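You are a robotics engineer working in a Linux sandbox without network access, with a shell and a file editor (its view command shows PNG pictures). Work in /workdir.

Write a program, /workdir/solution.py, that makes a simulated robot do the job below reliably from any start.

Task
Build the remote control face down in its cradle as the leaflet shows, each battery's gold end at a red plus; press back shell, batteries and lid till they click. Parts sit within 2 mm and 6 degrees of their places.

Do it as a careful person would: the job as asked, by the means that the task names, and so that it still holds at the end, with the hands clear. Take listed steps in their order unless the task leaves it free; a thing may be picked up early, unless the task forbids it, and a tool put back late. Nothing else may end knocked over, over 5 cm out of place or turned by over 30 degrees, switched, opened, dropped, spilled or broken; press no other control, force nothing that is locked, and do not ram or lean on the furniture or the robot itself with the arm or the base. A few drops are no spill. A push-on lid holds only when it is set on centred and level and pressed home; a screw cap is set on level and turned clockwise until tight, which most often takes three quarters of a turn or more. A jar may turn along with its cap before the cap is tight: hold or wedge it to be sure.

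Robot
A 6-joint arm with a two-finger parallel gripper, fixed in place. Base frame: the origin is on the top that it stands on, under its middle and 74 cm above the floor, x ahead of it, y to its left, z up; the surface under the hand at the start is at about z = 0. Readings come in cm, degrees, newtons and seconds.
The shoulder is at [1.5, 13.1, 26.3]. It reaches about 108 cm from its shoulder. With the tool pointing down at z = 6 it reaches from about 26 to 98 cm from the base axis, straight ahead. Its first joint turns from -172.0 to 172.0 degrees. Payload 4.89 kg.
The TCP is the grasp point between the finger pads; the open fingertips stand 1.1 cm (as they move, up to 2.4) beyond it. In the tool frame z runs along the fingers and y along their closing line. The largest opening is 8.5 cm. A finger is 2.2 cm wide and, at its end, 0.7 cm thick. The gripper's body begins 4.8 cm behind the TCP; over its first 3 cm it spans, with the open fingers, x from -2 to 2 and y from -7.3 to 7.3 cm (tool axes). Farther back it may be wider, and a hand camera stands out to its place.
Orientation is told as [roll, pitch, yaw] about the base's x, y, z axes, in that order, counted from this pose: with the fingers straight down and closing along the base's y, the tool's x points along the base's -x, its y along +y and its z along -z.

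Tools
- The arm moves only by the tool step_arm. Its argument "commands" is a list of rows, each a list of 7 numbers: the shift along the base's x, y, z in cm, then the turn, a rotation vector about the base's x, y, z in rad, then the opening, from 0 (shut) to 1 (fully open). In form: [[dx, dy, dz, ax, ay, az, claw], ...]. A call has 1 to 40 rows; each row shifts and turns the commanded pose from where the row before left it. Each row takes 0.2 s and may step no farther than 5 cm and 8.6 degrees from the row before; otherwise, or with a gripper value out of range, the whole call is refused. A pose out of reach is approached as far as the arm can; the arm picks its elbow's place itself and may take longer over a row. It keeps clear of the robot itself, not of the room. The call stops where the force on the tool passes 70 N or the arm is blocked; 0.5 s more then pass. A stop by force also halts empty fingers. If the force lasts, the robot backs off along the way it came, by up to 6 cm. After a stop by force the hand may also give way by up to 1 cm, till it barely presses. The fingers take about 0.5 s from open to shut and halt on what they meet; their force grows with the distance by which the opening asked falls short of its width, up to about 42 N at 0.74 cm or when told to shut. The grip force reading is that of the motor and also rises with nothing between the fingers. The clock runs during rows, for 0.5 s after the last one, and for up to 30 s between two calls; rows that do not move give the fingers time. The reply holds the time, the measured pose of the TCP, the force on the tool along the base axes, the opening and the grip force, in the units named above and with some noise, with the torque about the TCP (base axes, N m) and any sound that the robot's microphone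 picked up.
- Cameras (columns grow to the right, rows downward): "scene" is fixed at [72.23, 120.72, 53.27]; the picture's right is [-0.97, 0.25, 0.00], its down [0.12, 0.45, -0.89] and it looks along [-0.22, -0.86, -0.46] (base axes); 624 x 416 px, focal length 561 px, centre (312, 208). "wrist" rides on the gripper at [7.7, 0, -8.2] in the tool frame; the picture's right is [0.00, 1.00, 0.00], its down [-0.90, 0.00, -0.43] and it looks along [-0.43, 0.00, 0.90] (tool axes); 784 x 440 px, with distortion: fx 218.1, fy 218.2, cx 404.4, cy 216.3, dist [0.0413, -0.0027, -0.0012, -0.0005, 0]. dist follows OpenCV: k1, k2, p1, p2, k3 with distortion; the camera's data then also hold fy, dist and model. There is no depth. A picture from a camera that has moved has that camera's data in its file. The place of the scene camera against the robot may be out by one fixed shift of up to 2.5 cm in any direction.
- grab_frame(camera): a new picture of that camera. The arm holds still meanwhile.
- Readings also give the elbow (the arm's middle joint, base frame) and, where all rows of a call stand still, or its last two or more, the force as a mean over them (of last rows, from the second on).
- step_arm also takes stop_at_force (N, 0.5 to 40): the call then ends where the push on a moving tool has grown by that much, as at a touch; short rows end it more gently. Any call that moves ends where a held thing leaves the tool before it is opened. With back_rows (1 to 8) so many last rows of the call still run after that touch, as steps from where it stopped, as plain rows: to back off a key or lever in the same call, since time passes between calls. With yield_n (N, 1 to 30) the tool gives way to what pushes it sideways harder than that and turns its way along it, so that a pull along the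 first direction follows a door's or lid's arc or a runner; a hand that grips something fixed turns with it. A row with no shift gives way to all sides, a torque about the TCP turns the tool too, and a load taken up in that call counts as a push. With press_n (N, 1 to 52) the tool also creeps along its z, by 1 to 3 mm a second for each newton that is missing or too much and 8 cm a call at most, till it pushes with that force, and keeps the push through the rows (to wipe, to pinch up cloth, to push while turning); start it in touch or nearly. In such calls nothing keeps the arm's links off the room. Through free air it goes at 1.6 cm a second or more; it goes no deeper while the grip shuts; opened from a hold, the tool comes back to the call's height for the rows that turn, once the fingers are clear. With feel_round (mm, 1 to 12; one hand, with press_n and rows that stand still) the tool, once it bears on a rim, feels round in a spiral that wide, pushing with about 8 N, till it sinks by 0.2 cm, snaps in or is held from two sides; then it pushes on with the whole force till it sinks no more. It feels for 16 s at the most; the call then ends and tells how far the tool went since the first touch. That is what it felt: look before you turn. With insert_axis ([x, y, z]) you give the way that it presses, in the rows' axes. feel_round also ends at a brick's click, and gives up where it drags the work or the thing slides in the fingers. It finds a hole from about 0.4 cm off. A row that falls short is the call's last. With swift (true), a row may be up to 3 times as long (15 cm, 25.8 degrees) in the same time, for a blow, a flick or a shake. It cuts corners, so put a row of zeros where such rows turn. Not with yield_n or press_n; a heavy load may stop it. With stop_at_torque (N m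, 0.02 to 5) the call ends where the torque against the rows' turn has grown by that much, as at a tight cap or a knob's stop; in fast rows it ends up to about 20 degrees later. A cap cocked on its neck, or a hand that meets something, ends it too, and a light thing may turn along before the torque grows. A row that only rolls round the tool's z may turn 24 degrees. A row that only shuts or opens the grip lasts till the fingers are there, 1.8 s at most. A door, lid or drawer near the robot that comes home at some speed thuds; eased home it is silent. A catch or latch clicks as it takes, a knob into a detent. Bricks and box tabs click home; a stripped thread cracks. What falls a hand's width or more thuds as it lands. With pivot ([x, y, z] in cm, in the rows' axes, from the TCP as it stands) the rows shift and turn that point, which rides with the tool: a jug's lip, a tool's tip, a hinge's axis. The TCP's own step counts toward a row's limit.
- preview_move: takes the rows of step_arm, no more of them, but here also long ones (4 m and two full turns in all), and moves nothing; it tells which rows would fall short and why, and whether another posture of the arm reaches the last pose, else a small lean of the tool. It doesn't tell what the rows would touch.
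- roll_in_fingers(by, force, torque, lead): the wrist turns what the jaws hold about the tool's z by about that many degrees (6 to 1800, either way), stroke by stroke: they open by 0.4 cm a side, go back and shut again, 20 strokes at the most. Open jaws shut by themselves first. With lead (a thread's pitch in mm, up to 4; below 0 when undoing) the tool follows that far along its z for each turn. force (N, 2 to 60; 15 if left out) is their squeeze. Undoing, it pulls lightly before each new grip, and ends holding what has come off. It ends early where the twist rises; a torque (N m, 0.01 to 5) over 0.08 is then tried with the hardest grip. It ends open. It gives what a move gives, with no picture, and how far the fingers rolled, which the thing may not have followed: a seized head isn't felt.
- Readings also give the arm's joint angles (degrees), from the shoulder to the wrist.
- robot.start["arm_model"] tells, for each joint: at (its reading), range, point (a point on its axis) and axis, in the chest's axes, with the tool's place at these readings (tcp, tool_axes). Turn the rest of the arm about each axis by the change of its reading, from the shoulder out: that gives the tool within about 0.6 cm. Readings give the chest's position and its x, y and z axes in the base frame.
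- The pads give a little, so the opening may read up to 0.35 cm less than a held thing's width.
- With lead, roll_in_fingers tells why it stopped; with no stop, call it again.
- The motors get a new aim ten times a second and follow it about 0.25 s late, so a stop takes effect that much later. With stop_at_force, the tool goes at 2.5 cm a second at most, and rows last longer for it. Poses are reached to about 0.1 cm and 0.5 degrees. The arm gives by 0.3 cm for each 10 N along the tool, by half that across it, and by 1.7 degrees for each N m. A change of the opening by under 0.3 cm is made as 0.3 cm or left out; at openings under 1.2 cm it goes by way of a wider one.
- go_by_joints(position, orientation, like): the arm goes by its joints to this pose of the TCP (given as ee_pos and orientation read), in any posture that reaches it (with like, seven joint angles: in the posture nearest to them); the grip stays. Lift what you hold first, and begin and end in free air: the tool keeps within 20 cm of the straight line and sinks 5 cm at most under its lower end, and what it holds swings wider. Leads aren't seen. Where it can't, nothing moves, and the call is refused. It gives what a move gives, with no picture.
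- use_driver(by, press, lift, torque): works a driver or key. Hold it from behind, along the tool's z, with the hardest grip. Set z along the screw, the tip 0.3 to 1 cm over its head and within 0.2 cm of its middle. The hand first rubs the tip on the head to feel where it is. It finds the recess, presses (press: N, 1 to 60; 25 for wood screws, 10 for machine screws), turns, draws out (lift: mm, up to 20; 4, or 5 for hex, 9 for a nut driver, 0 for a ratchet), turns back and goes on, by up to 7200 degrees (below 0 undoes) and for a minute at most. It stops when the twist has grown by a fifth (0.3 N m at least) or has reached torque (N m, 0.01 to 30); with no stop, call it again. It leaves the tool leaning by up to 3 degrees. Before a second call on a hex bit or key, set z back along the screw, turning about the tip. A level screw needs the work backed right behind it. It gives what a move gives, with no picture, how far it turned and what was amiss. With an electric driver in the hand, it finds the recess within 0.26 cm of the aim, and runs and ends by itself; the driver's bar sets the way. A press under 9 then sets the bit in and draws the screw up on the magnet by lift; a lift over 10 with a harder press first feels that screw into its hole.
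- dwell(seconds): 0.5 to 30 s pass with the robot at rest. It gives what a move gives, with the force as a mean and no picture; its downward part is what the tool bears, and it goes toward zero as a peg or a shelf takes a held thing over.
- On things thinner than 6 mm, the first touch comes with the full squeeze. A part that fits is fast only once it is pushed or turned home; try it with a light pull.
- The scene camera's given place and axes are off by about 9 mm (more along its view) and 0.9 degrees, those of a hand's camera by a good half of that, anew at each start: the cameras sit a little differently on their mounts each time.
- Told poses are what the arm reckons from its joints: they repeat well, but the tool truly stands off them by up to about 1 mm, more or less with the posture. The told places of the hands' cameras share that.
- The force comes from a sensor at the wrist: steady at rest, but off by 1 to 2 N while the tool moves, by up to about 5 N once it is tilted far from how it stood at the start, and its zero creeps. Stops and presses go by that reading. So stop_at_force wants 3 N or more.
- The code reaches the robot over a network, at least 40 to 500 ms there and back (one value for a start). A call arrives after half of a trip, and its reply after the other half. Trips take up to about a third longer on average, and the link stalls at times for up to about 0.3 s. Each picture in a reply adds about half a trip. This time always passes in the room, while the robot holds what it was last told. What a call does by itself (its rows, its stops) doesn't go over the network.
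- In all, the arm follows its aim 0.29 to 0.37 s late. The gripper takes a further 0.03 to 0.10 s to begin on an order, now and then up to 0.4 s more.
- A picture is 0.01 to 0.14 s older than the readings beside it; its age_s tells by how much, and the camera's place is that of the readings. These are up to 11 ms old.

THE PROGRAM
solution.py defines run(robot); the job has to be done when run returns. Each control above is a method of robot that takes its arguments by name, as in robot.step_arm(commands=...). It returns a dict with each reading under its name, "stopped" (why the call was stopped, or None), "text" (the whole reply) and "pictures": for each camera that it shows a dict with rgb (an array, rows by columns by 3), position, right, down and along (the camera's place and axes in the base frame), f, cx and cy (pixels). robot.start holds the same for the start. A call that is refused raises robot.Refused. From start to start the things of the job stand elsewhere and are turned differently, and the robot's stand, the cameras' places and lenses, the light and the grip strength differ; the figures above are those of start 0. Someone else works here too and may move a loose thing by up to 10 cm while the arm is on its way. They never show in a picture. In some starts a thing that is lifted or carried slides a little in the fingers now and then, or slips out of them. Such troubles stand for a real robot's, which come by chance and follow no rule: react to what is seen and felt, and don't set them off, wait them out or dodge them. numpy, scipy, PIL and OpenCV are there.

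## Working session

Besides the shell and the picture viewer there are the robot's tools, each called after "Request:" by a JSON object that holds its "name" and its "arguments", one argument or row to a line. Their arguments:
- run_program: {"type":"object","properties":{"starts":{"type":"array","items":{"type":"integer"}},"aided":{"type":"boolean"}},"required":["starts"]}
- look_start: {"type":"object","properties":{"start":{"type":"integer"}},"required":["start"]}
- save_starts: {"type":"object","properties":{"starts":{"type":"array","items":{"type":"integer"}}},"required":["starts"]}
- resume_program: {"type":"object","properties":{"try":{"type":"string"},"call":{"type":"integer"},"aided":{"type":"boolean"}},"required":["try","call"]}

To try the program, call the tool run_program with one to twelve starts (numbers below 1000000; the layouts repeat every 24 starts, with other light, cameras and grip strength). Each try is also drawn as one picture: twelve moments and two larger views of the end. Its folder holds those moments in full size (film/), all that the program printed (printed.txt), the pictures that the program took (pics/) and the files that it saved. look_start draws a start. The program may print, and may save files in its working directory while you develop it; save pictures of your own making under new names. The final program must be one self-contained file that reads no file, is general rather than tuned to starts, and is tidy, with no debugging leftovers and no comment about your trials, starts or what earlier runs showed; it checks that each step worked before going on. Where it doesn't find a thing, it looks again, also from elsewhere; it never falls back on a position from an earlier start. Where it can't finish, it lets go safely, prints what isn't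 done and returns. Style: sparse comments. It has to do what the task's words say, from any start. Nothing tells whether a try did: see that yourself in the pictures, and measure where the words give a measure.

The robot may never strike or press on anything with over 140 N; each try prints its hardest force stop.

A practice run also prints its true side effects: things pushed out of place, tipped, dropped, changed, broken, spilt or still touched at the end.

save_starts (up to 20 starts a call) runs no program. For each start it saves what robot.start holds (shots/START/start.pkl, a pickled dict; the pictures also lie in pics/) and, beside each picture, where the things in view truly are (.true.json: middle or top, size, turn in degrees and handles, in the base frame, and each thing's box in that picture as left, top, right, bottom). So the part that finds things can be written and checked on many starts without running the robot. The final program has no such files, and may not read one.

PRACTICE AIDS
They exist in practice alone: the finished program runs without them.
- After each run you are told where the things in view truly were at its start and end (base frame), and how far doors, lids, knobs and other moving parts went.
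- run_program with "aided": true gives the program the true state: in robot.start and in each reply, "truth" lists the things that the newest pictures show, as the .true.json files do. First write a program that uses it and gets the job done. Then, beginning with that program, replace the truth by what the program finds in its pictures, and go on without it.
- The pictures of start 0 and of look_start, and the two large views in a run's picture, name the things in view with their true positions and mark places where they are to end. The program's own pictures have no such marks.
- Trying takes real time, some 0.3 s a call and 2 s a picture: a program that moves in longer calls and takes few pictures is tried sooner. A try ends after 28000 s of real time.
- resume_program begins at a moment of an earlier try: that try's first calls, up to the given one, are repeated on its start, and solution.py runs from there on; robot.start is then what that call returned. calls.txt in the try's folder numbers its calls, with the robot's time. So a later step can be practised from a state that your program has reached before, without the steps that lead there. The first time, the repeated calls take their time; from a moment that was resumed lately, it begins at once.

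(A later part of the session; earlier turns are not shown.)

Request:
{"name": "run_program", "arguments": {
  "starts": [72,73,74,75,76,77,79,80,83,90,91,93],
  "aided": true
}}

```text
start 72: the program ran to its end; ended at 3494 s after 1903 calls; force stops 0; side effects: none; picture: runs/047_start72/film.png
truly, at the start (base frame, cm): front shell middle [54.9, 52.3, 0.6], turned 115.0 degrees; display frame middle [75.5, 41.2, 1.7], turned -138.0 degrees; display middle [70.2, 46.4, 1.7], turned -133.0 degrees; key mat middle [49.6, -0.7, 0.4], turned -86.0 degrees; temperature rocker middle [45.6, 42.7, 0.4], turned -23.0 degrees; power key middle [86.7, 50.8, 0.4], turned 141.0 degrees; infrared window middle [29.1, 20.0, 0.6], turned 19.0 degrees; circuit board middle [50.6, 15.6, 2.1], turned -144.0 degrees; back shell middle [74.5, 57.9, 0.8], turned -119.0 degrees; black battery middle [40.7, 15.6, 1.5], turned 28.0 degrees; black battery middle [34.6, 29.8, 0.5], turned 65.0 degrees; battery lid middle [44.3, 7.2, 1.7], turned -142.0 degrees; remote control leaflet middle [76.6, 12.1, 13.3], turned -129.0 degrees; filter cassette leaflet middle [34.1, -31.3, 13.3], turned -135.0 degrees; parts board middle [44.7, 14.8, 0.8], turned -142.0 degrees; clogged filter middle [29.3, 5.4, 0.8], turned -45.0 degrees
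truly, at the end (base frame, cm): front shell middle [55.8, 30.5, 2.2], turned -135.0 degrees; back shell middle [55.8, 30.5, 3.0], turned -135.0 degrees; battery lid middle [52.7, 33.7, 3.7], turned -135.0 degrees; parts board middle [67.9, 41.4, 0.8], turned -135.0 degrees; parts board middle [44.7, 14.8, 0.8], turned -142.0 degrees; remote control leaflet middle [76.6, 12.1, 13.3], turned -129.0 degrees; clogged filter middle [29.3, 5.4, 0.8], turned -45.0 degrees

start 73: the program ran to its end; ended at 973 s after 658 calls; force stops 0; side effects: none; picture: runs/047_start73/film.png
truly, at the start (base frame, cm): front shell middle [79.0, -22.9, 1.2], turned 162.0 degrees; display frame middle [73.2, -22.5, 1.7], turned 173.0 degrees; display middle [73.8, -15.0, 1.7], turned 178.0 degrees; key mat middle [23.9, -22.4, 0.9], turned 14.0 degrees; temperature rocker middle [49.7, -5.6, 0.4], turned -84.0 degrees; power key middle [54.6, 2.7, 0.4], turned -95.0 degrees; infrared window middle [58.3, -1.3, 0.6], turned -159.0 degrees; circuit board middle [38.8, -17.5, 2.1], turned -170.0 degrees; back shell middle [92.0, -10.8, 0.8], turned 171.0 degrees; black battery middle [30.2, -15.3, 1.5], turned -168.0 degrees; black battery middle [24.5, -32.4, 0.5], turned -178.0 degrees; battery lid middle [29.5, -22.4, 1.7], turned -168.0 degrees; parts board middle [33.1, -15.6, 0.8], turned -168.0 degrees; parts board middle [68.4, -16.6, 0.8], turned 176.0 degrees; clogged filter middle [14.5, -16.9, 0.8], turned -90.0 degrees
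truly, at the end (base frame, cm): front shell middle [51.0, -17.9, 2.2], turned -180.0 degrees; back shell middle [51.0, -17.9, 3.0], turned -180.0 degrees; battery lid middle [51.0, -13.4, 3.7], turned -180.0 degrees; parts board middle [68.4, -16.6, 0.8], turned 176.0 degrees; parts board middle [33.1, -15.6, 0.8], turned -168.0 degrees; remote control leaflet middle [52.1, -47.7, 13.3], turned 175.0 degrees; clogged filter middle [14.5, -16.9, 0.8], turned -90.0 degrees

start 74: the program ran to its end; ended at 1205 s after 764 calls; force stops 0; side effects: none; picture: runs/047_start74/film.png
truly, at the start (base frame, cm): front shell middle [64.6, 31.0, 2.0], turned 64.0 degrees; display frame middle [75.9, 25.7, 1.7], turned -142.0 degrees; display middle [71.0, 31.3, 1.8], turned -137.0 degrees; key mat middle [47.7, 36.6, 0.4], turned -173.0 degrees; temperature rocker middle [56.9, 23.9, 0.9], turned 124.0 degrees; power key middle [65.9, 25.9, 1.2], turned 57.0 degrees; infrared window middle [41.9, 23.8, 0.6], turned 24.0 degrees; circuit board middle [51.0, 2.7, 2.1], turned -140.0 degrees; back shell middle [78.5, 42.9, 0.8], turned 58.0 degrees; black battery middle [30.8, 13.1, 0.5], turned -132.0 degrees; black battery middle [34.3, 3.1, 1.3], turned -103.0 degrees; battery lid middle [45.3, -6.2, 1.7], turned -138.0 degrees
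truly, at the end (base frame, cm): front shell middle [55.9, 16.3, 2.2], turned -135.0 degrees; back shell middle [55.9, 16.3, 3.0], turned -135.0 degrees; battery lid middle [52.7, 19.5, 3.7], turned -135.0 degrees; parts board middle [68.4, 26.4, 0.8], turned -139.0 degrees; parts board middle [45.1, 1.4, 0.8], turned -138.0 degrees; remote control leaflet middle [69.0, -10.1, 13.3], turned -144.0 degrees; clogged filter middle [29.3, -8.8, 0.8], turned -45.0 degrees

start 75: the program ran to its end; ended at 1547 s after 779 calls; force stops 0; side effects: none; picture: runs/047_start75/film.png
truly, at the start (base frame, cm): front shell middle [83.5, 38.6, 2.0], turned -136.0 degrees; display frame middle [79.5, 33.0, 1.7], turned -136.0 degrees; display middle [73.9, 38.1, 1.7], turned -131.0 degrees; key mat middle [51.2, 37.8, 0.4], turned -136.0 degrees; temperature rocker middle [59.3, 46.6, 0.4], turned 153.0 degrees; power key middle [78.7, 21.4, 0.4], turned 42.0 degrees; infrared window middle [44.1, 27.6, 0.6], turned 62.0 degrees; circuit board middle [52.3, 5.9, 2.1], turned -132.0 degrees; back shell middle [89.9, 44.3, 0.8], turned -44.0 degrees; black battery middle [31.0, 17.3, 0.5], turned 98.0 degrees; black battery middle [38.4, 0.9, 1.4], turned -118.0 degrees; battery lid middle [47.9, -3.7, 1.7], turned -130.0 degrees; parts board middle [46.7, 3.8, 0.8], turned -130.0 degrees; remote control leaflet middle [80.9, 1.3, 13.3], turned -126.0 degrees; parts board middle [71.9, 32.9, 0.8], turned -133.0 degrees; clogged filter middle [32.8, -5.2, 0.8], turned -45.0 degrees
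truly, at the end (base frame, cm): front shell middle [59.3, 19.9, 2.2], turned -135.0 degrees; back shell middle [59.3, 19.9, 3.0], turned -135.0 degrees; battery lid middle [56.2, 23.0, 3.7], turned -135.0 degrees; parts board middle [71.5, 32.3, 0.8], turned -133.0 degrees; parts board middle [46.6, 3.8, 0.8], turned -130.0 degrees; remote control leaflet middle [80.9, 1.3, 13.3], turned -126.0 degrees; clogged filter middle [32.8, -5.2, 0.8], turned -45.0 degrees

start 76: the program ran to its end; ended at 1690 s after 924 calls; force stops 0; side effects: none; picture: runs/047_start76/film.png
truly, at the start (base frame, cm): front shell middle [47.6, 42.9, 1.1], turned 127.0 degrees; display frame middle [78.8, 31.5, 1.7], turned -138.0 degrees; display middle [73.5, 36.8, 1.7], turned -133.0 degrees; key mat middle [43.7, 35.2, 0.4], turned -121.0 degrees; temperature rocker middle [67.1, 24.2, 1.2], turned 33.0 degrees; power key middle [68.3, 43.7, 0.8], turned -105.0 degrees; infrared window middle [35.8, 17.0, 0.6], turned -83.0 degrees; circuit board middle [53.5, 9.0, 2.1], turned -138.0 degrees; back shell middle [86.9, 46.8, 0.8], turned -89.0 degrees; black battery middle [38.6, 23.2, 0.5], turned 82.0 degrees; black battery middle [31.1, 25.8, 0.5], turned 171.0 degrees; battery lid middle [48.1, -0.1, 1.7], turned -136.0 degrees; parts board middle [47.7, 7.6, 0.8], turned -136.0 degrees; clogged filter middle [32.8, -5.2, 0.8], turned -45.0 degrees
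truly, at the end (base frame, cm): front shell middle [59.4, 19.9, 2.2], turned -135.0 degrees; back shell middle [59.4, 19.9, 3.0], turned -135.0 degrees; battery lid middle [56.2, 23.0, 3.7], turned -135.0 degrees; parts board middle [71.2, 31.8, 0.8], turned -135.0 degrees; parts board middle [47.7, 7.6, 0.8], turned -136.0 degrees; remote control leaflet middle [84.4, 6.7, 13.3], turned -120.0 degrees; clogged filter middle [32.8, -5.2, 0.8], turned -45.0 degrees

start 77: the program ran to its end; ended at 1087 s after 646 calls; force stops 0; side effects: none; picture: runs/047_start77/film.png
truly, at the start (base frame, cm): front shell middle [43.3, 48.5, 1.0], turned -142.0 degrees; display frame middle [67.3, 41.9, 1.7], turned -134.0 degrees; display middle [61.7, 46.9, 1.7], turned -129.0 degrees; key mat middle [39.8, 32.0, 0.4], turned 144.0 degrees; temperature rocker middle [83.7, 28.3, 0.4], turned 107.0 degrees; power key middle [68.6, 18.2, 0.4], turned 165.0 degrees; infrared window middle [35.3, 22.3, 0.6], turned -11.0 degrees; circuit board middle [52.9, 10.5, 2.1], turned -125.0 degrees; back shell middle [87.7, 43.7, 0.8], turned -91.0 degrees; black battery middle [38.9, 10.6, 1.3], turned 126.0 degrees; black battery middle [32.7, 31.6, 0.5], turned -130.0 degrees; battery lid middle [49.7, 0.5, 1.7], turned -123.0 degrees; parts board middle [47.6, 7.8, 0.8], turned -123.0 degrees; parts board middle [59.8, 41.6, 0.8], turned -131.0 degrees; clogged filter middle [29.3, -1.7, 0.8], turned -45.0 degrees
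truly, at the end (base frame, cm): front shell middle [55.8, 23.4, 2.2], turned -135.0 degrees; back shell middle [55.8, 23.4, 3.0], turned -135.0 degrees; battery lid middle [52.6, 26.6, 3.7], turned -135.0 degrees; parts board middle [59.8, 41.6, 0.8], turned -131.0 degrees; parts board middle [47.6, 7.8, 0.8], turned -123.0 degrees; remote control leaflet middle [74.2, -0.3, 13.3], turned -137.0 degrees; clogged filter middle [29.3, -1.7, 0.8], turned -45.0 degrees

start 79: the program ran to its end; ended at 1036 s after 656 calls; force stops 0; side effects: none; picture: runs/047_start79/film.png
truly, at the start (base frame, cm): front shell middle [57.3, 24.2, 2.2], turned 127.0 degrees; display frame middle [71.7, 31.5, 1.7], turned -138.0 degrees; display middle [66.4, 36.8, 1.7], turned -133.0 degrees; key mat middle [30.4, 23.7, 0.4], turned -46.0 degrees; temperature rocker middle [43.6, 36.5, 0.4], turned -42.0 degrees; power key middle [45.3, 44.0, 0.4], turned -99.0 degrees; infrared window middle [46.8, -0.8, 0.6], turned 45.0 degrees; circuit board middle [46.1, 9.5, 2.1], turned -137.0 degrees; back shell middle [84.2, 43.9, 0.8], turned -55.0 degrees; black battery middle [36.3, 12.1, 1.3], turned -61.0 degrees; black battery middle [37.6, -8.9, 0.5], turned -38.0 degrees; battery lid middle [40.9, 0.4, 1.7], turned -135.0 degrees; parts board middle [64.1, 31.7, 0.8], turned -135.0 degrees; remote control leaflet middle [63.7, -3.6, 13.3], turned -140.0 degrees; parts board middle [40.4, 8.0, 0.8], turned -135.0 degrees
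truly, at the end (base frame, cm): front shell middle [52.3, 19.9, 2.2], turned -135.0 degrees; back shell middle [52.3, 19.9, 3.0], turned -135.0 degrees; battery lid middle [49.1, 23.0, 3.7], turned -135.0 degrees; parts board middle [64.1, 31.7, 0.8], turned -135.0 degrees; parts board middle [40.4, 8.0, 0.8], turned -135.0 degrees; remote control leaflet middle [63.7, -3.6, 13.3], turned -140.0 degrees; clogged filter middle [25.7, -5.2, 0.8], turned -45.0 degrees

start 80: the program ran to its end; ended at 4754 s after 1929 calls; force stops 0; side effects: none; picture: runs/047_start80/film.png
truly, at the start (base frame, cm): front shell middle [81.3, 43.3, 2.2], turned -111.0 degrees; display frame middle [71.3, 38.3, 1.7], turned -133.0 degrees; display middle [65.5, 43.2, 1.7], turned -128.0 degrees; key mat middle [28.8, 25.9, 0.4], turned 121.0 degrees; temperature rocker middle [43.4, 37.5, 0.4], turned 75.0 degrees; power key middle [56.9, 31.8, 1.2], turned 51.0 degrees; infrared window middle [33.9, 1.7, 0.6], turned 86.0 degrees; circuit board middle [44.6, 18.4, 2.1], turned -136.0 degrees; back shell middle [80.1, 48.5, 0.8], turned -150.0 degrees; black battery middle [36.2, 15.5, 1.5], turned -134.0 degrees; black battery middle [17.2, 21.7, 0.5], turned 91.0 degrees; battery lid middle [39.5, 9.2, 1.7], turned -134.0 degrees; remote control leaflet middle [63.9, 0.0, 13.3], turned -128.0 degrees; filter cassette leaflet middle [30.6, -34.8, 13.3], turned -135.0 degrees; clogged filter middle [25.7, 1.8, 0.8], turned -45.0 degrees; black thumb nut middle [15.8, -5.9, 5.0], turned -135.0 degrees
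truly, at the end (base frame, cm): front shell middle [52.3, 26.9, 2.2], turned -135.0 degrees; back shell middle [52.3, 26.9, 3.0], turned -135.0 degrees; battery lid middle [49.1, 30.1, 3.7], turned 45.0 degrees; parts board middle [38.8, 16.8, 0.8], turned -134.0 degrees; parts board middle [63.7, 37.9, 0.8], turned -130.0 degrees; remote control leaflet middle [63.9, 0.0, 13.3], turned -128.0 degrees; clogged filter middle [25.7, 1.8, 0.8], turned -45.0 degrees
Stopped: the battery lid does not go in. Not built in: battery lid.

start 83: the program ran to its end; ended at 1161 s after 752 calls; force stops 0; side effects: none; picture: runs/047_start83/film.png
truly, at the start (base frame, cm): front shell middle [75.4, 54.0, 2.2], turned -56.0 degrees; display frame middle [76.4, 32.7, 1.7], turned -135.0 degrees; display middle [70.8, 37.7, 1.7], turned -130.0 degrees; key mat middle [41.9, 17.1, 1.2], turned -136.0 degrees; temperature rocker middle [62.8, 43.5, 0.4], turned 136.0 degrees; power key middle [84.8, 44.7, 0.4], turned 14.0 degrees; infrared window middle [47.8, -5.6, 0.6], turned -3.0 degrees; circuit board middle [48.7, 10.1, 2.1], turned -138.0 degrees; back shell middle [69.3, 55.6, 0.8], turned -101.0 degrees; black battery middle [44.1, 28.0, 0.5], turned -168.0 degrees; black battery middle [22.8, 17.1, 0.5], turned 149.0 degrees; battery lid middle [43.4, 1.0, 1.7], turned -136.0 degrees; parts board middle [68.8, 32.5, 0.8], turned -132.0 degrees; parts board middle [42.9, 8.6, 0.8], turned -136.0 degrees
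truly, at the end (base frame, cm): front shell middle [55.8, 23.4, 2.2], turned -135.0 degrees; back shell middle [55.8, 23.4, 3.0], turned -135.0 degrees; battery lid middle [52.6, 26.5, 3.7], turned -135.0 degrees; parts board middle [68.8, 32.5, 0.8], turned -132.0 degrees; parts board middle [42.9, 8.6, 0.8], turned -136.0 degrees; remote control leaflet middle [74.0, -0.8, 13.3], turned -128.0 degrees; clogged filter middle [29.3, -1.7, 0.8], turned -45.0 degrees

start 90: the program ran to its end; ended at 1268 s after 821 calls; force stops 0; side effects: none; picture: runs/047_start90/film.png
truly, at the start (base frame, cm): front shell middle [56.4, 30.0, 1.6], turned 84.0 degrees; display frame middle [71.7, 24.5, 1.7], turned -138.0 degrees; display middle [66.4, 29.8, 1.7], turned -133.0 degrees; key mat middle [40.4, 25.2, 0.4], turned -17.0 degrees; temperature rocker middle [59.2, 39.6, 0.4], turned -6.0 degrees; power key middle [72.0, 44.6, 0.4], turned -175.0 degrees; infrared window middle [27.1, 19.2, 0.4], turned -103.0 degrees; circuit board middle [38.0, 9.4, 2.1], turned -122.0 degrees; back shell middle [84.1, 37.3, 0.8], turned -79.0 degrees; black battery middle [38.1, 3.2, 1.3], turned -96.0 degrees; black battery middle [38.1, -14.5, 0.5], turned -176.0 degrees; battery lid middle [35.4, -0.8, 1.7], turned -120.0 degrees; parts board middle [64.1, 24.7, 0.8], turned -135.0 degrees; parts board middle [32.8, 6.4, 0.8], turned -120.0 degrees
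truly, at the end (base frame, cm): front shell middle [52.3, 12.8, 2.2], turned -135.0 degrees; back shell middle [52.3, 12.8, 3.0], turned -135.0 degrees; battery lid middle [49.1, 16.0, 3.7], turned -135.0 degrees; parts board middle [64.1, 24.7, 0.8], turned -135.0 degrees; parts board middle [32.8, 6.4, 0.8], turned -120.0 degrees; remote control leaflet middle [68.6, -11.9, 13.3], turned -142.0 degrees; clogged filter middle [25.7, -12.3, 0.8], turned -45.0 degrees

start 91: the program ran to its end; ended at 1422 s after 771 calls; force stops 0; side effects: none; picture: runs/047_start91/film.png
truly, at the start (base frame, cm): front shell middle [73.1, 42.6, 0.6], turned 128.0 degrees; display frame middle [70.6, 25.3, 1.7], turned -136.0 degrees; display middle [65.1, 30.5, 1.7], turned -131.0 degrees; key mat middle [42.9, 34.5, 0.4], turned 141.0 degrees; temperature rocker middle [49.3, 24.4, 0.7], turned -136.0 degrees; power key middle [60.7, 24.6, 1.2], turned 125.0 degrees; infrared window middle [38.4, 20.2, 0.6], turned -101.0 degrees; circuit board middle [46.1, 2.4, 2.1], turned -137.0 degrees; back shell middle [83.2, 27.9, 0.8], turned -139.0 degrees; black battery middle [30.5, -7.4, 0.5], turned -138.0 degrees; black battery middle [27.3, 15.0, 0.5], turned -173.0 degrees; battery lid middle [40.9, -6.7, 1.7], turned -135.0 degrees
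truly, at the end (base frame, cm): front shell middle [52.3, 12.8, 2.2], turned -135.0 degrees; back shell middle [52.3, 12.8, 3.0], turned -135.0 degrees; battery lid middle [49.1, 16.0, 3.7], turned -135.0 degrees; parts board middle [63.0, 25.3, 0.8], turned -133.0 degrees; parts board middle [40.4, 0.9, 0.8], turned -135.0 degrees; remote control leaflet middle [64.7, -14.7, 13.3], turned -126.0 degrees; clogged filter middle [25.7, -12.3, 0.8], turned -45.0 degrees

start 93: the program ran to its end; ended at 1239 s after 673 calls; force stops 0; side effects: none; picture: runs/047_start93/film.png
truly, at the start (base frame, cm): front shell middle [99.2, -13.5, 1.5], turned 113.0 degrees; display frame middle [78.0, -33.4, 1.7], turned 177.0 degrees; display middle [78.0, -25.9, 1.7], turned -178.0 degrees; key mat middle [67.9, -9.7, 0.4], turned -149.0 degrees; temperature rocker middle [88.7, -43.6, 0.4], turned 139.0 degrees; power key middle [61.3, -39.7, 0.4], turned 20.0 degrees; infrared window middle [25.0, -20.8, 0.6], turned 124.0 degrees; circuit board middle [44.8, -25.3, 2.1], turned 179.0 degrees; back shell middle [89.5, -13.5, 0.8], turned 2.0 degrees; black battery middle [35.3, -17.5, 1.3], turned -120.0 degrees; black battery middle [28.9, -25.7, 1.0], turned 107.0 degrees; battery lid middle [34.7, -28.2, 1.7], turned -179.0 degrees; parts board middle [39.6, -22.3, 0.8], turned -179.0 degrees; clogged filter middle [19.5, -26.9, 0.8], turned -90.0 degrees; parts board middle [72.8, -27.9, 0.8], turned -180.0 degrees; remote control leaflet middle [46.3, -53.2, 13.3], turned -178.0 degrees
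truly, at the end (base frame, cm): front shell middle [56.0, -27.9, 2.2], turned -180.0 degrees; back shell middle [56.0, -27.9, 3.0], turned -180.0 degrees; battery lid middle [56.0, -23.5, 3.7], turned -180.0 degrees; parts board middle [39.6, -22.3, 0.8], turned -179.0 degrees; parts board middle [72.8, -27.9, 0.8], turned 180.0 degrees; remote control leaflet middle [46.3, -53.2, 13.3], turned -178.0 degrees; clogged filter middle [19.5, -26.9, 0.8], turned -90.0 degrees
```

```bash
cd /workdir; dev/S
```

```text
72(L0) [power_key] shift; T: has slipped out; [circuit_board] stuck .68; coax (.06 -.49 .00 y-11.8 t0.0) -.10; coax (.11 -.37 .00 y-10.2 t0.0) -.07; coax (-.01 -.49 .00 y-9.9 t0.0) -.09; stuck .37; coax (-.05 -.10 .00 y0.0 t0.0) -.07; coax (-.02 -.02 .00 y0.4 t0.0) -.03; coax (.11 -.03 .00 y1.0 t0.0) -.04; stuck .54; coax (.08 -.09 .00 y0.7 t0.0) -.01; coax (.00 -.02 .00 y0.5 t0.0) -.04; coax (.09 -.06 .00 y0.9 t0.0) -.02; stuck .64; coax (.01 -.10 .00 y-.4 t0.0) -.04; coax (.01 -.01 .00 y-.6 t0.0) -.04; coax (.14 -.07 .00 y0.7 t0.0) -.04; stuck .37; coax (.03 -.10 .00 y0.2 t0.0) -.03; coax (-.03 -.01 .00 y0.0 t0.0) -.05; coax (.12 -.05 .00 y0.8 t0.0) -.01; stuck .36; coax (-.02 .06 .00 y0.0 t0.0) 
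73(L1) [key_mat] shift; [back_shell] stuck .22; [second_battery] near .34 (32.68 -26.21 1.40 y-149.7 t0.0); [battery_lid] END;
74(L2) [rocker] shift; [back_shell] stuck .21; coax (-.07 .08 .00 y0.4 t0.0) -.20; [first_battery] coax (.06 .16 .00 y0.2 t0.0) -.16; [second_battery] shift; T:fingers do not get round the ; shift; T:fingers do not get round the ; shift; [battery_lid] END;
75(L3) [front_shell] shift; resurvey; shift; T: is not held; shift; T: has slipped out; [back_shell] coax (-.02 .04 .00 y0.6 t0.0) -.21; [battery_lid] END;
76(L4) [power_key] shift; [infrared_window] T: has slipped out; shift; T: has slipped out; shift; T: is not held; shift; [circuit_board] stuck .47; coax (-.71 .05 .00 y-2.5 t0.0) -.16; coax (-.41 -.05 .00 y-2.6 t0.0) -.16; coax (-.51 -.10 .00 y-2.6 t0.0) -.18; [back_shell] travel 2.00 .91; [first_battery] near .44 (31.27 25.82 .60 y165.7 t0.0); near .28 (38.68 23.14 .60 y80.8 t0.0); [battery_lid] END;
77(L5) [back_shell] coax (-.03 .06 .00 y0.2 t0.0) -.23; [battery_lid] END;
79(L7) [infrared_window] shift; [battery_lid] END;
80(L8) [rocker] T: has moved; near .32 (38.79 44.26 1.00 y0.0 t180.0); [key_mat] T: has slipped out; [infrared_window] shift; [back_shell] T: has slipped out; coax (-.03 .05 .00 y-.0 t0.0) -.20; [first_battery] shift; [second_battery] coax (.00 .23 .00 y0.1 t0.0) -.15; [battery_lid] near .26 (49.08 29.99 3.08 y0.0 t180.0); near .20 (47.58 31.74 2.28 y0.0 t180.0); resurvey; shift; resurvey; shift; resurvey; shift; resurvey; near .29 (48.61 30.55 3.08 y0.0 t180.0); near .21 (57.98 21.18 2.68 y0.0 t180.0); shift; resurvey; shift; resurvey; near .29 (48.61 30.55 3.08 y0.0 t180.0); near .23 (57.98 21.30 2.68 y0.0 t180.0); shift; resurvey; near .29 (48.61 30.55 3.08 y0.0 t180.0); near .22 (57.98 21.30 3.
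83(L11) [rocker] shift; [infrared_window] T: has moved; near .62 (48.21 -14.85 .10 y-7.5 t30.0); near .24 (45.02 -.72 1.40 y-142.5 t90.0); shift; T: has slipped out; [second_battery] shift; [battery_lid] END;
90(L18) [display] shift; [power_key] resurvey; [infrared_window] shift; T: has moved; shift; shift; [back_shell] near .51 (79.13 43.67 -.60 y-73.9 t0.0); near .24 (79.46 44.17 1.82 y89.3 t12.0); [first_battery] coax (.20 .17 .00 y-2.2 t0.1) -.25; [battery_lid] END;
91(L19) [rocker] shift; [circuit_board] coax (.00 .02 .00 y0.2 t0.0) -.01; [first_battery] shift; [second_battery] shift; [battery_lid] coax (.07 .04 .00 y-11.4 t0.0) -.04; coax (-.05 -.05 .00 y-9.1 t0.0) -.02; coax (.08 -.05 .00 y-7.3 t0.0) -.04; END;
93(L21) [rocker] shift; [key_mat] resurvey; [infrared_window] shift; [back_shell] stuck .28; [battery_lid] END;
```

```bash
cd /workdir; dev/L 047_start80 | sed -n '/checkpoint battery_lid/,$p' | cut -c1-150 | head -42
```

```text
== checkpoint battery_lid call 720
inspect battery lid .86 (39.61 9.14 1.63 y-134.2 t0.9) # 54
take battery lid .88 (39.61 9.13 1.63 y-134.3 t0.0) .03 .03
at grip [.01 .04 -.01] None
gripped 3.08 3.08 17.30 [.10 -1.00 -.20]
hold .31 [.00 .00 .41] [.03 -.01 .00] 3.08 17.70 # 55 # 56
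put (.02 .00 .45 y0.1 t0.3) .45 [.50 -.60 .60]
sighted .16 (-.08 .34 .00 y4.5 t0.0) # 57
inspect battery lid .30 (49.45 29.97 3.96 y50.4 t178.5) # 58
inspect battery lid .31 (49.45 29.99 3.99 y114.2 t178.7) # 59
inspect battery lid .30 (49.46 29.97 3.94 y28.2 t179.4) # 60
inspect battery lid .31 (49.44 29.97 3.98 y-163.3 t179.3) # 61
!near .26 (49.08 29.99 3.08 y0.0 t180.0)
!near .20 (47.58 31.74 2.28 y0.0 t180.0)
inspect battery lid .30 (49.46 29.98 3.92 y-41.8 t178.6) # 62
inspect battery lid .31 (49.44 29.99 3.94 y150.2 t179.3) # 63
inspect battery lid .22 (49.29 30.05 3.06 y48.0 t17.5) # 64
stock [[filter .74] [battery l .38]]
inspect battery lid .23 (71.17 83.94 .36 y-140.5 t171.9) # 65
inspect battery lid .33 (70.29 83.29 -.02 y55.5 t176.5) # 66
shift 17.54 [(69.25 82.24 1.95 y45.0 t135.0) (41.23 47.12 2.44 y48.8 t120.0) (39.69 45.37 1.55 y48.6 t75.0)]
take battery lid .23 (70.41 83.40 -.07 y-18.7 t180.0) .18 1.35
ground .29
at grip [-.09 .03 -.01] None
gripped 5.25 5.42 3.10 [-1.00 -3.30 10.80]
inspect battery lid -.46 (35.50 49.22 -1.02 y49.5 t9.9) # 67
stock [[filter .73] [battery l .36]]
inspect battery lid .23 (69.58 84.00 .17 y21.5 t165.4) # 68
inspect battery lid .36 (70.27 83.30 -.05 y45.4 t177.4) # 69
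inspect battery lid .10 (75.84 78.40 .42 y45.0 t25.6) # 70
shift 17.54 [(69.24 82.26 1.94 y45.0 t135.0) (41.23 47.12 2.43 y48.8 t120.0) (39.69 45.37 1.55 y48.6 t75.0)]
take battery lid .23 (70.46 83.46 -.08 y-38.5 t180.0) .26 1.18
ground .29
at grip [-.02 .02 -.08] None
gripped 5.25 5.42 4.10 [-.40 -4.20 11.40]
inspect battery lid -.46 (35.50 49.10 -.48 y37.6 t19.4) # 71
stock [[filter .73] [battery l .38]]
inspect battery lid .26 (69.61 83.96 .18 y25.2 t167.1) # 72
inspect battery lid .33 (70.28 83.28 -.02 y-152.7 t177.1) # 73
inspect battery lid .10 (99.19 55.15 .19 y-135.5 t15.0) # 74
inspect battery lid .29 (49.44 29.98 3.93 y152.1 t179.2) # 75
inspect battery lid .19 (49.19 30.07 3.11 y-61.1 t170.7) # 76
```

```bash
cd /workdir; dev/L 047_start72 | sed -n '/checkpoint power_key/,/checkpoint back_shell/p' | cut -c1-130 | awk 'NR<75 || /inspect|put|hold/' | head -130
```

```text
== checkpoint power_key call 240
inspect power key .86 (86.78 50.70 -.02 y-38.8 t1.2) # 17
shift 1.93 [(86.55 50.44 2.64 y51.0 t165.0) (40.75 42.18 2.71 y46.0 t165.0) (40.99 42.43 .05 y-43.7 t0.0)]
take power key .81 (86.78 50.72 -.02 y-38.8 t0.0) .01 .12
ground .05
at grip [.03 -.05 .02] None
gripped 1.44 1.45 12.40 [-.90 .20 .90]
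inspect power key .87 (40.96 42.39 -.04 y-44.0 t0.6) # 18
take power key .86 (40.96 42.39 -.04 y135.9 t0.0) .01 .08
ground .00
at grip [.03 -.01 -.01] None
gripped 1.68 1.70 12.60 [-.10 .50 -.50]
lost (-1.72 .03 2.59 y7.4 t0.0)
!TROUBLE the power key has slipped out
inspect power key .86 (41.94 41.36 -.06 y-37.7 t0.9) # 19
take power key .85 (41.93 41.38 -.06 y143.0 t0.0) .01 .58
ground .02
at grip [.03 .01 .00] None
gripped 1.68 1.70 12.30 [-.70 .60 -1.20]
hold .33 [.00 .00 -.60] [-.03 .00 .00] 1.68 12.20 # 20 # 21
put (-.02 .05 .92 y-.1 t0.2) .87 [-.20 .30 -.30]
sighted .54 (.04 .03 .00 y-.8 t0.0) # 22
touch .06
== checkpoint key_mat call 339
inspect key mat .73 (49.66 -.77 -.04 y-85.7 t0.6) # 23
take key mat .73 (49.64 -.76 -.04 y-85.6 t0.0) .02 .02
ground .01
at grip [.01 .03 -.03] None
gripped 5.60 5.60 12.60 [-.10 .90 -.60]
hold .21 [.01 .00 .45] [-.03 -.01 .00] 5.60 12.10 # 24 # 25
put (.01 .03 .83 y-.2 t0.1) .85 [-.10 .40 -1.50]
sighted .50 (.11 -.09 .00 y-.1 t0.0) # 26
touch .06
== checkpoint infrared_window call 379
inspect infrared window .81 (29.17 19.90 .02 y18.7 t2.2) # 27
outward (29.17 19.91 .02 y18.9 t2.2) .07
take infrared window .79 (29.15 19.95 .02 y19.0 t0.0) .02 .07
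at grip [.00 -.06 .03] None
gripped .80 .78 34.80 [.10 .60 -.40]
hold .09 [.00 .00 1.28] [-.02 -.02 .00] .80 34.90 # 28 # 29
put (-.02 -.01 .10 y0.1 t0.2) -.09 [-1.70 1.40 2.30]
sighted .57 (.01 .01 .00 y0.3 t0.0) # 30
touch .04
== checkpoint circuit_board call 423
inspect circuit board .85 (50.70 15.55 1.58 y-144.4 t0.1) # 31
take circuit board .72 (50.68 15.56 1.58 y-144.3 t0.0) .02 .06
at grip [-.04 .04 -.01] None
gripped 1.20 1.18 20.80 [-.80 .60 2.00]
hold .39 [-.01 .03 2.65] [.00 -.02 .00] 1.20 20.70 # 32
!stuck .68
[-.14 .02 -.34] None # 33
put (-.02 -.10 .30 y0.7 t1.3) -.10 [-2.40 .70 5.80]
sighted .30 (.10 -.12 .00 y-4.2 t0.0) # 34
touch .46
inspect circuit board .74 (56.75 29.47 2.63 y-147.0 t6.4) # 35
touch .24
!coax (.06 -.49 .00 y-11.8 t0.0) -.10
sighted .32 (.17 -.25 .00 y-2.5 t0.0) # 36
inspect circuit board .75 (56.80 29.36 2.65 y-145.3 t6.9) # 37
touch .21
!coax (.11 -.37 .00 y-10.2 t0.0) -.07
sighted .33 (.04 -.08 .00 y-3.6 t0.0) # 38
touch .45
inspect circuit board .74 (56.80 29.52 2.65 y-145.0 t6.8) # 39
touch .20
!coax (-.01 -.49 .00 y-9.9 t0.0) -.09
sighted .32 (-.06 -.15 .00 y-2.2 t0.0) # 40
touch .44
inspect circuit board .74 (56.79 29.48 2.67 y-144.6 t6.4) # 41
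inspect circuit board .74 (56.80 29.49 2.65 y-144.6 t6.6) # 42
take circuit board .62 (56.80 29.50 2.65 y-144.7 t6.4) .01 .25
at grip [-.03 -.01 .03] None
gripped 1.20 1.18 19.10 [-1.00 .60 -1.50]
hold .40 [.00 .01 -.09] [-.01 .01 .00] 1.20 19.20 # 43
put (-.06 -.12 .29 y-.1 t1.1) -.10 [-.60 -.20 -.80]
inspect circuit board .79 (57.11 29.28 2.59 y-135.1 t4.3) # 46
inspect circuit board .79 (57.14 29.20 2.60 y-134.7 t4.3) # 48
inspect circuit board .75 (57.04 29.11 2.65 y-134.2 t5.2) # 50
inspect circuit board .77 (57.00 29.16 2.60 y-134.6 t5.0) # 52
inspect circuit board .74 (56.96 29.16 2.62 y-134.1 t5.2) # 53
hold .40 [-.01 .00 .96] [-.04 .04 .00] 1.20 18.00 # 54
put (.07 -.13 .27 y0.1 t0.7) -.10 [-.60 .00 -.70]
inspect circuit board .78 (57.02 29.18 2.63 y-134.4 t5.1) # 57
inspect circuit board .78 (57.12 29.18 2.65 y-134.7 t5.2) # 59
inspect circuit board .75 (57.04 29.15 2.63 y-134.2 t5.9) # 61
inspect circuit board .77 (57.00 29.12 2.61 y-134.3 t5.2) # 63
inspect circuit board .76 (57.00 29.12 2.59 y-134.0 t5.4) # 64
hold .39 [.00 .01 2.04] [-.01 .04 .00] 1.20 19.10 # 65
put (.02 -.15 .29 y0.8 t0.7) -.10 [-.40 1.00 -.90]
inspect circuit board .79 (57.06 29.23 2.60 y-135.5 t4.2) # 68
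inspect circuit board .79 (57.14 29.17 2.63 y-135.7 t4.5) # 70
inspect circuit board .76 (56.99 29.12 2.62 y-134.4 t5.2) # 72
inspect circuit board .76 (56.98 29.13 2.62 y-134.4 t5.1) # 74
inspect circuit board .77 (56.97 29.12 2.60 y-134.4 t5.0) # 75
hold .39 [.00 .00 .80] [.01 .04 .00] 1.20 19.10 # 76
put (.02 -.15 .26 y0.1 t0.7) -.10 [-.70 1.00 -1.70]
inspect circuit board .79 (57.05 29.22 2.60 y-135.0 t4.1) # 79
inspect circuit board .79 (57.16 29.19 2.63 y-135.1 t4.5) # 81
inspect circuit board .77 (57.02 29.12 2.61 y-134.3 t4.4) # 83
inspect circuit board .76 (57.00 29.13 2.60 y-134.2 t5.0) # 85
inspect circuit board .74 (56.99 29.12 2.63 y-134.1 t5.9) # 86
hold .39 [.00 .01 1.24] [.04 .03 .00] 1.20 18.40 # 87
put (-.03 .05 .20 y-.5 t0.4) -.10 [-1.70 .30 -1.90]
inspect circuit board .78 (57.19 29.14 2.60 y-135.1 t4.7) # 90
inspect circuit board .79 (57.19 29.16 2.60 y-135.3 t4.4) # 92
inspect circuit board .76 (57.06 29.13 2.64 y-134.1 t5.1) # 94
inspect circuit board .74 (56.96 29.12 2.66 y-134.1 t5.8) # 96
inspect circuit board .75 (56.99 29.10 2.64 y-134.1 t5.2) # 97
hold .39 [-.01 .01 1.70] [.01 .04 .00] 1.20 19.50 # 98
put (.05 -.15 .27 y0.4 t0.6) -.10 [.40 .40 -.70]
inspect circuit board .79 (57.05 29.24 2.63 y-134.8 t4.4) # 101
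inspect circuit board .77 (57.04 29.07 2.64 y-134.5 t4.5) # 103
inspect circuit board .79 (57.06 29.17 2.61 y-134.7 t4.3) # 105
inspect circuit board .77 (56.99 29.14 2.63 y-134.3 t5.0) # 107
inspect circuit board .75 (56.99 29.12 2.58 y-134.2 t5.3) # 108
inspect circuit board .76 (57.03 29.10 2.62 y-134.5 t5.1) # 109
inspect circuit board .75 (57.03 29.11 2.63 y-134.5 t4.5) # 110
inspect circuit board .77 (57.03 29.13 2.61 y-134.6 t4.7) # 112
inspect circuit board .77 (57.04 29.13 2.62 y-134.8 t4.5) # 113
inspect circuit board .79 (57.14 29.20 2.61 y-135.0 t4.6) # 115
inspect circuit board .77 (57.14 29.20 2.62 y-134.9 t4.4) # 116
inspect circuit board .79 (57.05 29.19 2.61 y-134.7 t3.9) # 118
inspect circuit board .77 (57.06 29.19 2.61 y-134.9 t4.1) # 119
inspect circuit board .76 (56.98 29.14 2.64 y-134.4 t5.3) # 121
inspect circuit board .76 (56.99 29.14 2.62 y-134.4 t4.5) # 122
inspect circuit board .77 (57.00 29.14 2.59 y-134.5 t5.0) # 123
inspect circuit board .77 (57.00 29.15 2.61 y-134.6 t4.5) # 124
hold .50 [.00 -.01 .60] [-.02 .01 .00] 1.20 19.20 # 125
put (.11 -.15 .27 y-.5 t1.4) -.10 [1.00 -.20 -1.60]
inspect circuit board .74 (56.96 29.12 2.63 y-134.4 t5.4) # 128
```

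```bash
cd /workdir; dev/L 047_start72 | sed -n '/checkpoint circuit_board/,/checkpoint back_shell/p' | tail -12 | cut -c1-130;  dev/L 047_start72 | grep -A1 "checkpoint front\|gauge\|^touch\|^sighted" | head -32 | grep -v "^--" | cut -c1-100; dev/P 047_start72:32,33,35,46 047_start80:56,57,58,66
```

```text
inspect circuit board .75 (57.00 29.11 2.66 y-134.3 t5.0) # 140
take circuit board .69 (57.00 29.11 2.64 y-134.3 t4.6) .01 1.37
at grip [.06 .03 -.03] None
gripped 1.20 1.18 19.90 [.10 .80 -2.20]
hold .52 [.00 -.03 .33] [-.03 -.02 .00] 1.20 18.70 # 141
!stuck .33
[-.23 .05 -.41] stopped in row 2: it sank and bears agai # 142
put (.07 -.13 -.09 y-.5 t1.0) -.10 [1.30 .70 -1.90]
sighted .77 (.03 -.10 .00 y0.4 t0.0) # 143
touch .01
touch .02
== checkpoint back_shell call 1566
== checkpoint front_shell call 27
inspect front shell .94 (54.99 52.28 -.07 y114.8 t0.9) # 1
sighted .83 (-.01 -.01 .00 y-.2 t0.0) # 4
touch .01
touch .00
touch .01
touch -.06
gauge 10 -.06 [-.01 -.07 -.03 -.22 .04 -.12] (-.01 .01 1.54 y-.1 t0.0)
== checkpoint display_frame call 105
sighted .62 (.00 .01 .00 y0.4 t0.0) # 8
touch .03
== checkpoint display call 150
sighted .79 (-.03 .00 .00 y0.3 t0.0) # 12
touch .04
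== checkpoint rocker call 196
sighted .62 (-.06 .00 .00 y0.1 t0.0) # 16
touch .05
== checkpoint power_key call 240
sighted .54 (.04 .03 .00 y-.8 t0.0) # 22
touch .06
== checkpoint key_mat call 339
sighted .50 (.11 -.09 .00 y-.1 t0.0) # 26
touch .06
== checkpoint infrared_window call 379
sighted .57 (.01 .01 .00 y0.3 t0.0) # 30
```

View /workdir/tmp/s.png

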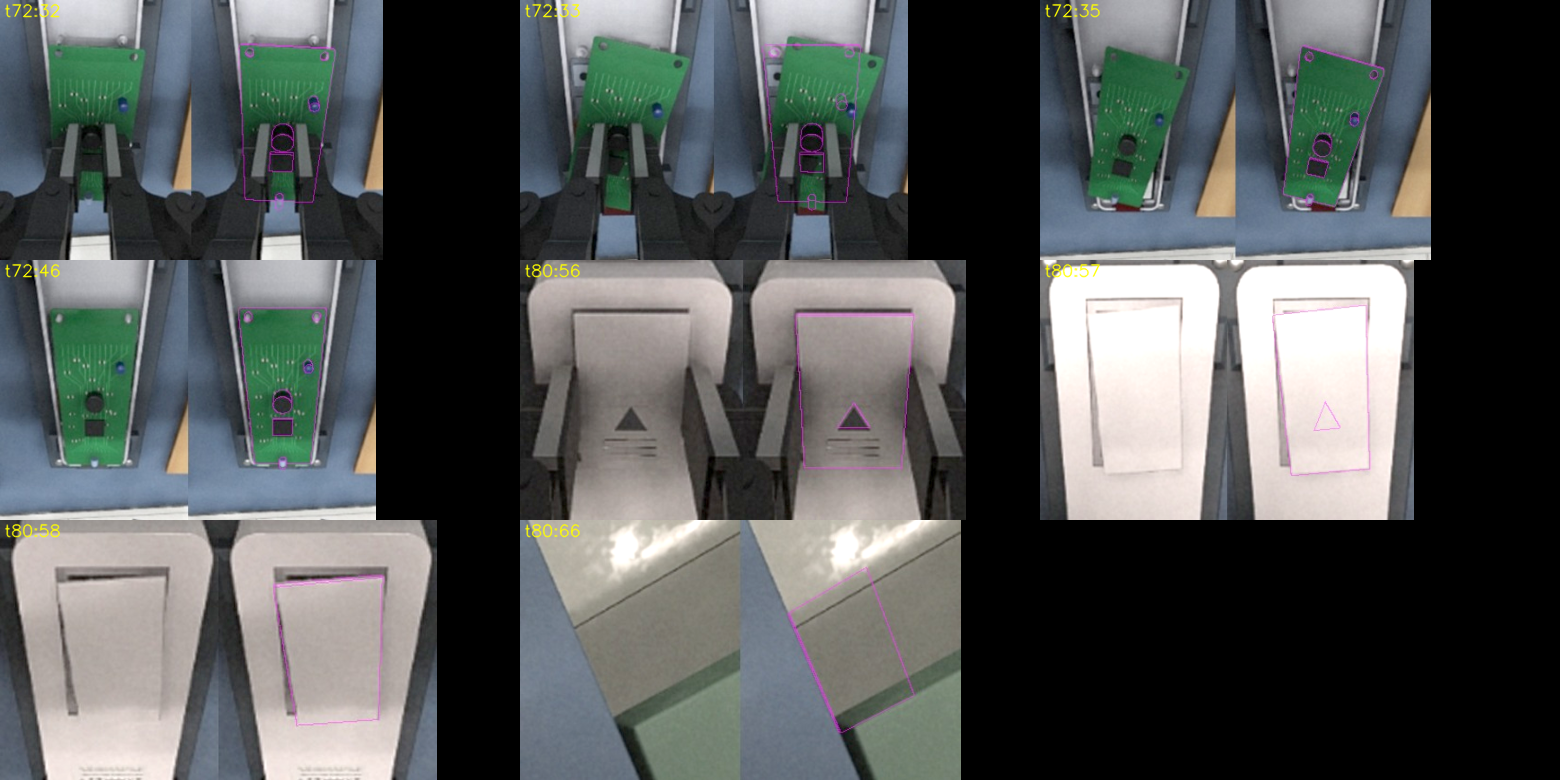

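```bash
cd /workdir; for r in runs/035_* runs/042_* runs/047_*; do echo -n "${r##*_start}: "; sed -n '/checkpoint battery_lid/,$p' $r/log.txt | grep -m4 "^gripped\|^hold\|^put\|^sighted" | sed 's/gripped//; s/hold//; s/put//;s/sighted//' | tr '\n' '|' | cut -c1-190; echo; done | grep -v '^$'; echo PCB; for r in runs/035_* runs/042_* runs/047_*; do echo -n "${r##*_start}: "; sed -n '/checkpoint circuit_board/,/checkpoint back/p' $r/log.txt | grep -m4 "^at grip\|^hold\|^put\|^sighted" | sed 's/at grip//; s/hold//; s/put//;s/sighted//; s/None//' | tr '\n' '|' | cut -c1-190; echo; done | grep -v '^$'
```

```text
54:  3.07 3.08 20.40 [-.10 .30 .30]| .36 [.00 .00 -.03] [.01 .01 .00] 3.07 20.20| (.00 .01 .55 y-.2 t0.1) .50 [.50 .20 .20]| .28 (.04 .05 .00 y-.3 t0.0)|
56: 
57:  3.08 3.08 18.90 [-.50 .20 1.00]| .34 [.00 .00 .63] [-.03 -.01 .00] 3.08 18.30| (-.01 -.01 .53 y-.1 t0.1) .51 [-.40 -.10 .80]| .27 (.02 .13 .00 y-.8 t0.0)|
58:  3.08 3.08 16.00 [-.30 -.10 -.60]| .36 [.00 .00 .37] [.01 .01 .00] 3.08 20.80| (-.02 .00 .51 y0.2 t0.1) .46 [-.20 -1.10 -.10]| .28 (.03 .04 .00 y0.5 t0.0)|
59: 
60:  3.08 3.08 20.30 [.30 -.20 -.10]| .33 [.00 .00 -.15] [.00 .00 .00] 3.08 19.90| (.03 -.02 .48 y-.0 t0.0) .48 [.40 -.60 -.10]| -.03 (-.07 .02 .00 y-1.8 t0.0)|
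61:  3.07 3.08 17.00 [-.30 -.50 .30]| .35 [.00 -.01 .30] [-.07 -.01 .00] 3.07 16.10| (.02 .00 .49 y-.0 t0.2) .45 [-.10 -.70 .30]| .25 (.01 .00 .00 y0.7 t0.0)|
62:  3.09 3.08 16.40 [.80 -.10 .10]| .34 [.00 .01 .19] [.03 .02 .00] 3.09 16.10| (.01 -.06 .50 y-.1 t0.1) .45 [-.50 -.50 2.30]| .35 (.05 .03 .00 y0.1 t0.0)|
63:  3.08 3.08 17.00 [-.20 .30 .80]| .33 [.00 .00 .34] [.01 -.01 .00] 3.08 17.50| (.00 -.02 .54 y0.2 t0.2) .49 [.20 .50 .60]| .30 (.02 .13 .00 y-.7 t0.0)|
66: 
67: 
68:  3.08 3.08 16.80 [.00 -.60 1.20]| .34 [.00 .00 .37] [.02 -.01 .00] 3.08 16.80| (-.02 -.04 .47 y-.1 t0.2) .49 [-.60 -.40 .60]| .30 (.01 .03 .00 y-.7 t0.0)|
70:  3.08 3.08 18.30 [-.20 .00 -.40]| .30 [.00 .00 -.53] [-.01 -.01 .00] 3.08 18.90| (-.01 .00 .52 y0.0 t0.2) .49 [.10 .10 .20]| .26 (.02 .03 .00 y-.9 t0.0)|
72:  3.08 3.08 16.40 [.50 .90 -2.90]| .37 [.00 .00 -.49] [-.01 .00 .00] 3.08 16.10| (.03 .01 .53 y0.2 t0.2) .48 [-.10 1.70 -2.00]| .27 (-.01 -.02 .00 y-.5 t0.0)|
73:  3.08 3.08 17.70 [.70 .60 -.50]| .33 [.00 .00 .63] [.00 .01 .00] 3.08 17.10| (.00 .01 .46 y0.0 t0.4) .44 [.90 1.00 -.40]| .23 (.02 .02 .00 y1.2 t0.0)|
74:  3.07 3.08 17.40 [.20 .70 -.10]| .37 [.00 .00 .54] [-.01 -.02 .00] 3.07 17.30| (-.03 .00 .53 y-.0 t0.3) .51 [.10 1.30 .00]| .32 (.00 .10 .00 y-.5 t0.0)|
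75:  3.07 3.08 18.50 [-.10 -.50 .70]| .31 [.00 .01 -.20] [-.01 .00 .00] 3.07 18.80| (.00 .02 .49 y0.2 t0.2) .47 [-.10 -.40 1.10]| .32 (.03 .10 .00 y-1.0 t0.0)|
76:  3.08 3.08 16.80 [.60 .00 -.10]| .33 [.00 -.01 .02] [-.01 .00 .00] 3.08 17.10| (.02 .02 .47 y0.1 t0.4) .44 [.90 .10 -.10]| .31 (.08 .01 .00 y0.5 t0.0)|
77:  3.07 3.08 18.60 [.50 -.50 -.20]| .31 [.00 .00 -.39] [-.08 .00 .00] 3.07 18.60| (.03 .03 .47 y-.3 t0.3) .45 [.40 .10 .00]| .33 (.01 .08 .00 y0.1 t0.0)|
79:  3.08 3.08 17.20 [.10 .40 -.10]| .36 [.00 -.01 .15] [-.01 .00 .00] 3.08 17.60| (.04 .00 .53 y-.1 t0.0) .50 [-.40 -.10 -.50]| .32 (.01 .06 .00 y0.4 t0.0)|
80:  3.08 3.08 17.30 [.10 -1.00 -.20]| .31 [.00 .00 .41] [.03 -.01 .00] 3.08 17.70| (.02 .00 .45 y0.1 t0.3) .45 [.50 -.60 .60]| .16 (-.08 .34 .00 y4.5 t0.0)|
83:  3.07 3.08 16.20 [.80 .20 -.30]| .34 [.00 .00 .18] [.02 -.01 .00] 3.07 16.20| (.02 -.01 .48 y0.2 t0.4) .47 [.60 -.20 -1.10]| .29 (.02 .12 .00 y-1.0 t0.0)|
90:  3.10 3.08 17.60 [.00 .40 .70]| .37 [.00 .00 .14] [.02 .01 .00] 3.10 17.50| (.02 .00 .54 y-.3 t0.4) .50 [-.30 .80 -.10]| .29 (-.07 .10 .00 y-.8 t0.0)|
91:  3.08 3.08 17.20 [-1.20 -.60 1.20]| .28 [.00 .00 -.42] [.01 .00 .00] 3.08 17.70| (.03 .01 .47 y0.1 t0.0) .44 [-1.50 -.70 1.00]| .21 (.17 .10 .00 y-3.8 t0.0)|
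93:  3.08 3.08 16.70 [.00 .30 .40]| .37 [.00 .00 -.17] [.03 -.02 .00] 3.08 16.60| (.00 .03 .50 y0.1 t0.1) .44 [-.50 .00 .40]| .29 (.01 .04 .00 y0.0 t0.0)|
PCB
54:  [.02 .03 -.02] | .40 [.00 .00 .02] [.00 .00 .00] 1.19 18.20| (.00 .01 .03 y-.1 t0.4) -.10 [-.80 .30 3.70]| .74 (-.01 .04 .00 y-.1 t0.0)|
56: 
57:  [-.01 .09 -.02] | .41 [.00 .00 .30] [-.01 -.01 .00] 1.20 18.30| (-.03 .00 .02 y-.0 t0.2) -.10 [.40 -.10 3.10]| .74 (-.06 .00 .00 y-.4 t0.0)|
58:  [-.03 .00 .02] | .41 [.00 .00 -.37] [-.03 .02 .00] 1.20 17.90| (-.04 .00 .02 y0.0 t0.3) -.10 [-.30 .30 3.30]| .76 (-.03 .02 .00 y0.2 t0.0)|
59: 
60:  [.03 .04 .03] | .41 [.00 .00 .11] [.00 -.02 .00] 1.20 18.80| (-.01 .00 .01 y0.1 t0.3) -.10 [.90 .10 1.10]| .74 (.00 .02 .00 y-.4 t0.0)|
61:  [-.02 -.03 -.03] | .41 [.00 .00 .65] [.01 -.05 .00] 1.20 26.10| (-.01 -.01 .04 y-.0 t0.2) -.10 [-.50 -.80 3.10]| .75 (-.02 .01 .00 y-.2 t0.0)|
62:  [-.03 .01 -.02] | .40 [.00 .00 .04] [.02 .01 .00] 1.20 26.70| (.04 .00 .02 y0.1 t0.1) -.10 [-.20 -.30 3.20]| .74 (.00 -.01 .00 y-.1 t0.0)|
63:  [.03 -.02 .02] | .39 [.00 -.01 .01] [-.01 -.01 .00] 1.20 19.00| (-.02 .02 .03 y-.1 t0.0) -.10 [-1.10 -.10 4.70]| .73 (-.03 .00 .00 y0.2 t0.0)|
66: 
67: 
68:  [.04 .08 -.01] | .40 [.00 -.01 .16] [-.01 -.03 .00] 1.20 18.20| (.00 -.03 -.04 y-.2 t0.1) -.10 [-.30 -.60 3.50]| .74 (.03 -.02 .00 y-.6 t0.0)|
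70:  [-.01 .03 .00] | .40 [.00 .03 .15] [.05 -.02 .00] 1.21 17.70| (-.01 .00 .05 y0.3 t0.3) -.10 [-1.10 -.20 3.60]| .74 (.01 -.04 .00 y0.4 t0.0)|
72:  [-.04 .04 -.01] | .39 [-.01 .03 2.65] [.00 -.02 .00] 1.20 20.70| (-.02 -.10 .30 y0.7 t1.3) -.10 [-2.40 .70 5.80]| .30 (.10 -.12 .00 y-4.2 t0.0)|
73:  [-.03 .07 -.02] | .42 [.00 .00 .40] [.02 .00 .00] 1.19 26.70| (-.01 -.01 .02 y-.1 t0.1) -.10 [-.20 .80 3.00]| .74 (-.02 .01 .00 y-.3 t0.0)|
74:  [.00 .00 -.01] | .40 [.00 .00 .13] [.01 -.01 .00] 1.18 18.00| (.00 -.02 .01 y0.1 t0.1) -.10 [-.50 .50 2.40]| .74 (-.03 -.02 .00 y0.1 t0.0)|
75:  [.00 .04 -.03] | .41 [.00 .00 .20] [.01 .00 .00] 1.22 17.80| (-.03 .02 .02 y0.3 t0.4) -.10 [-.80 -.80 3.10]| .75 (-.01 .02 .00 y0.2 t0.0)|
76:  [-.01 -.05 -.03] | .38 [-.01 .01 3.19] [.08 .01 .00] 1.19 18.50| (-.69 .17 .26 y0.3 t0.5) -.10 [1.10 -1.40 .00]| .13 (-.05 .00 .00 y-1.5 t0.0)|
77:  [-.03 .04 .03] | .40 [.00 .00 .68] [-.05 -.01 .00] 1.20 21.90| (-.02 -.01 .04 y-.1 t0.3) -.10 [-.10 .00 1.70]| .74 (-.04 .03 .00 y-.6 t0.0)|
79:  [.03 .00 -.01] | .41 [.00 .00 .12] [.01 -.02 .00] 1.20 17.30| (-.03 .04 .02 y0.2 t0.2) -.10 [-.40 .10 3.00]| .74 (-.02 .03 .00 y0.2 t0.0)|
80:  [-.02 .01 -.02] | .41 [.00 -.01 .01] [-.06 -.03 .00] 1.19 21.10| (-.04 -.01 -.01 y0.2 t0.2) -.10 [.50 -.10 1.80]| .73 (-.04 .06 .00 y0.3 t0.0)|
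83:  [-.03 -.02 -.03] | .40 [.00 .00 -.31] [.00 -.01 .00] 1.20 23.00| (.02 .00 -.02 y-.2 t0.2) -.10 [-.30 -.60 3.10]| .75 (.03 -.02 .00 y-.1 t0.0)|
90:  [.03 -.06 .03] | .41 [.00 .00 -.43] [.04 .01 .00] 1.19 19.10| (.01 -.05 .02 y-.2 t0.2) -.10 [-.50 .20 4.60]| .75 (-.03 -.05 .00 y-.0 t0.0)|
91:  [.00 -.02 .02] | .41 [.00 .00 -.21] [-.02 .01 .00] 1.20 17.80| (.04 .00 .02 y-.1 t0.2) -.10 [-1.60 -.40 5.00]| .74 (.02 .03 .00 y-.0 t0.0)|
93:  [-.01 .03 -.01] | .41 [.00 .00 .08] [-.03 -.03 .00] 1.21 18.90| (.01 -.04 -.02 y0.3 t0.3) -.10 [-1.20 -.20 2.70]| .73 (.00 -.02 .00 y0.4 t0.0)|
```

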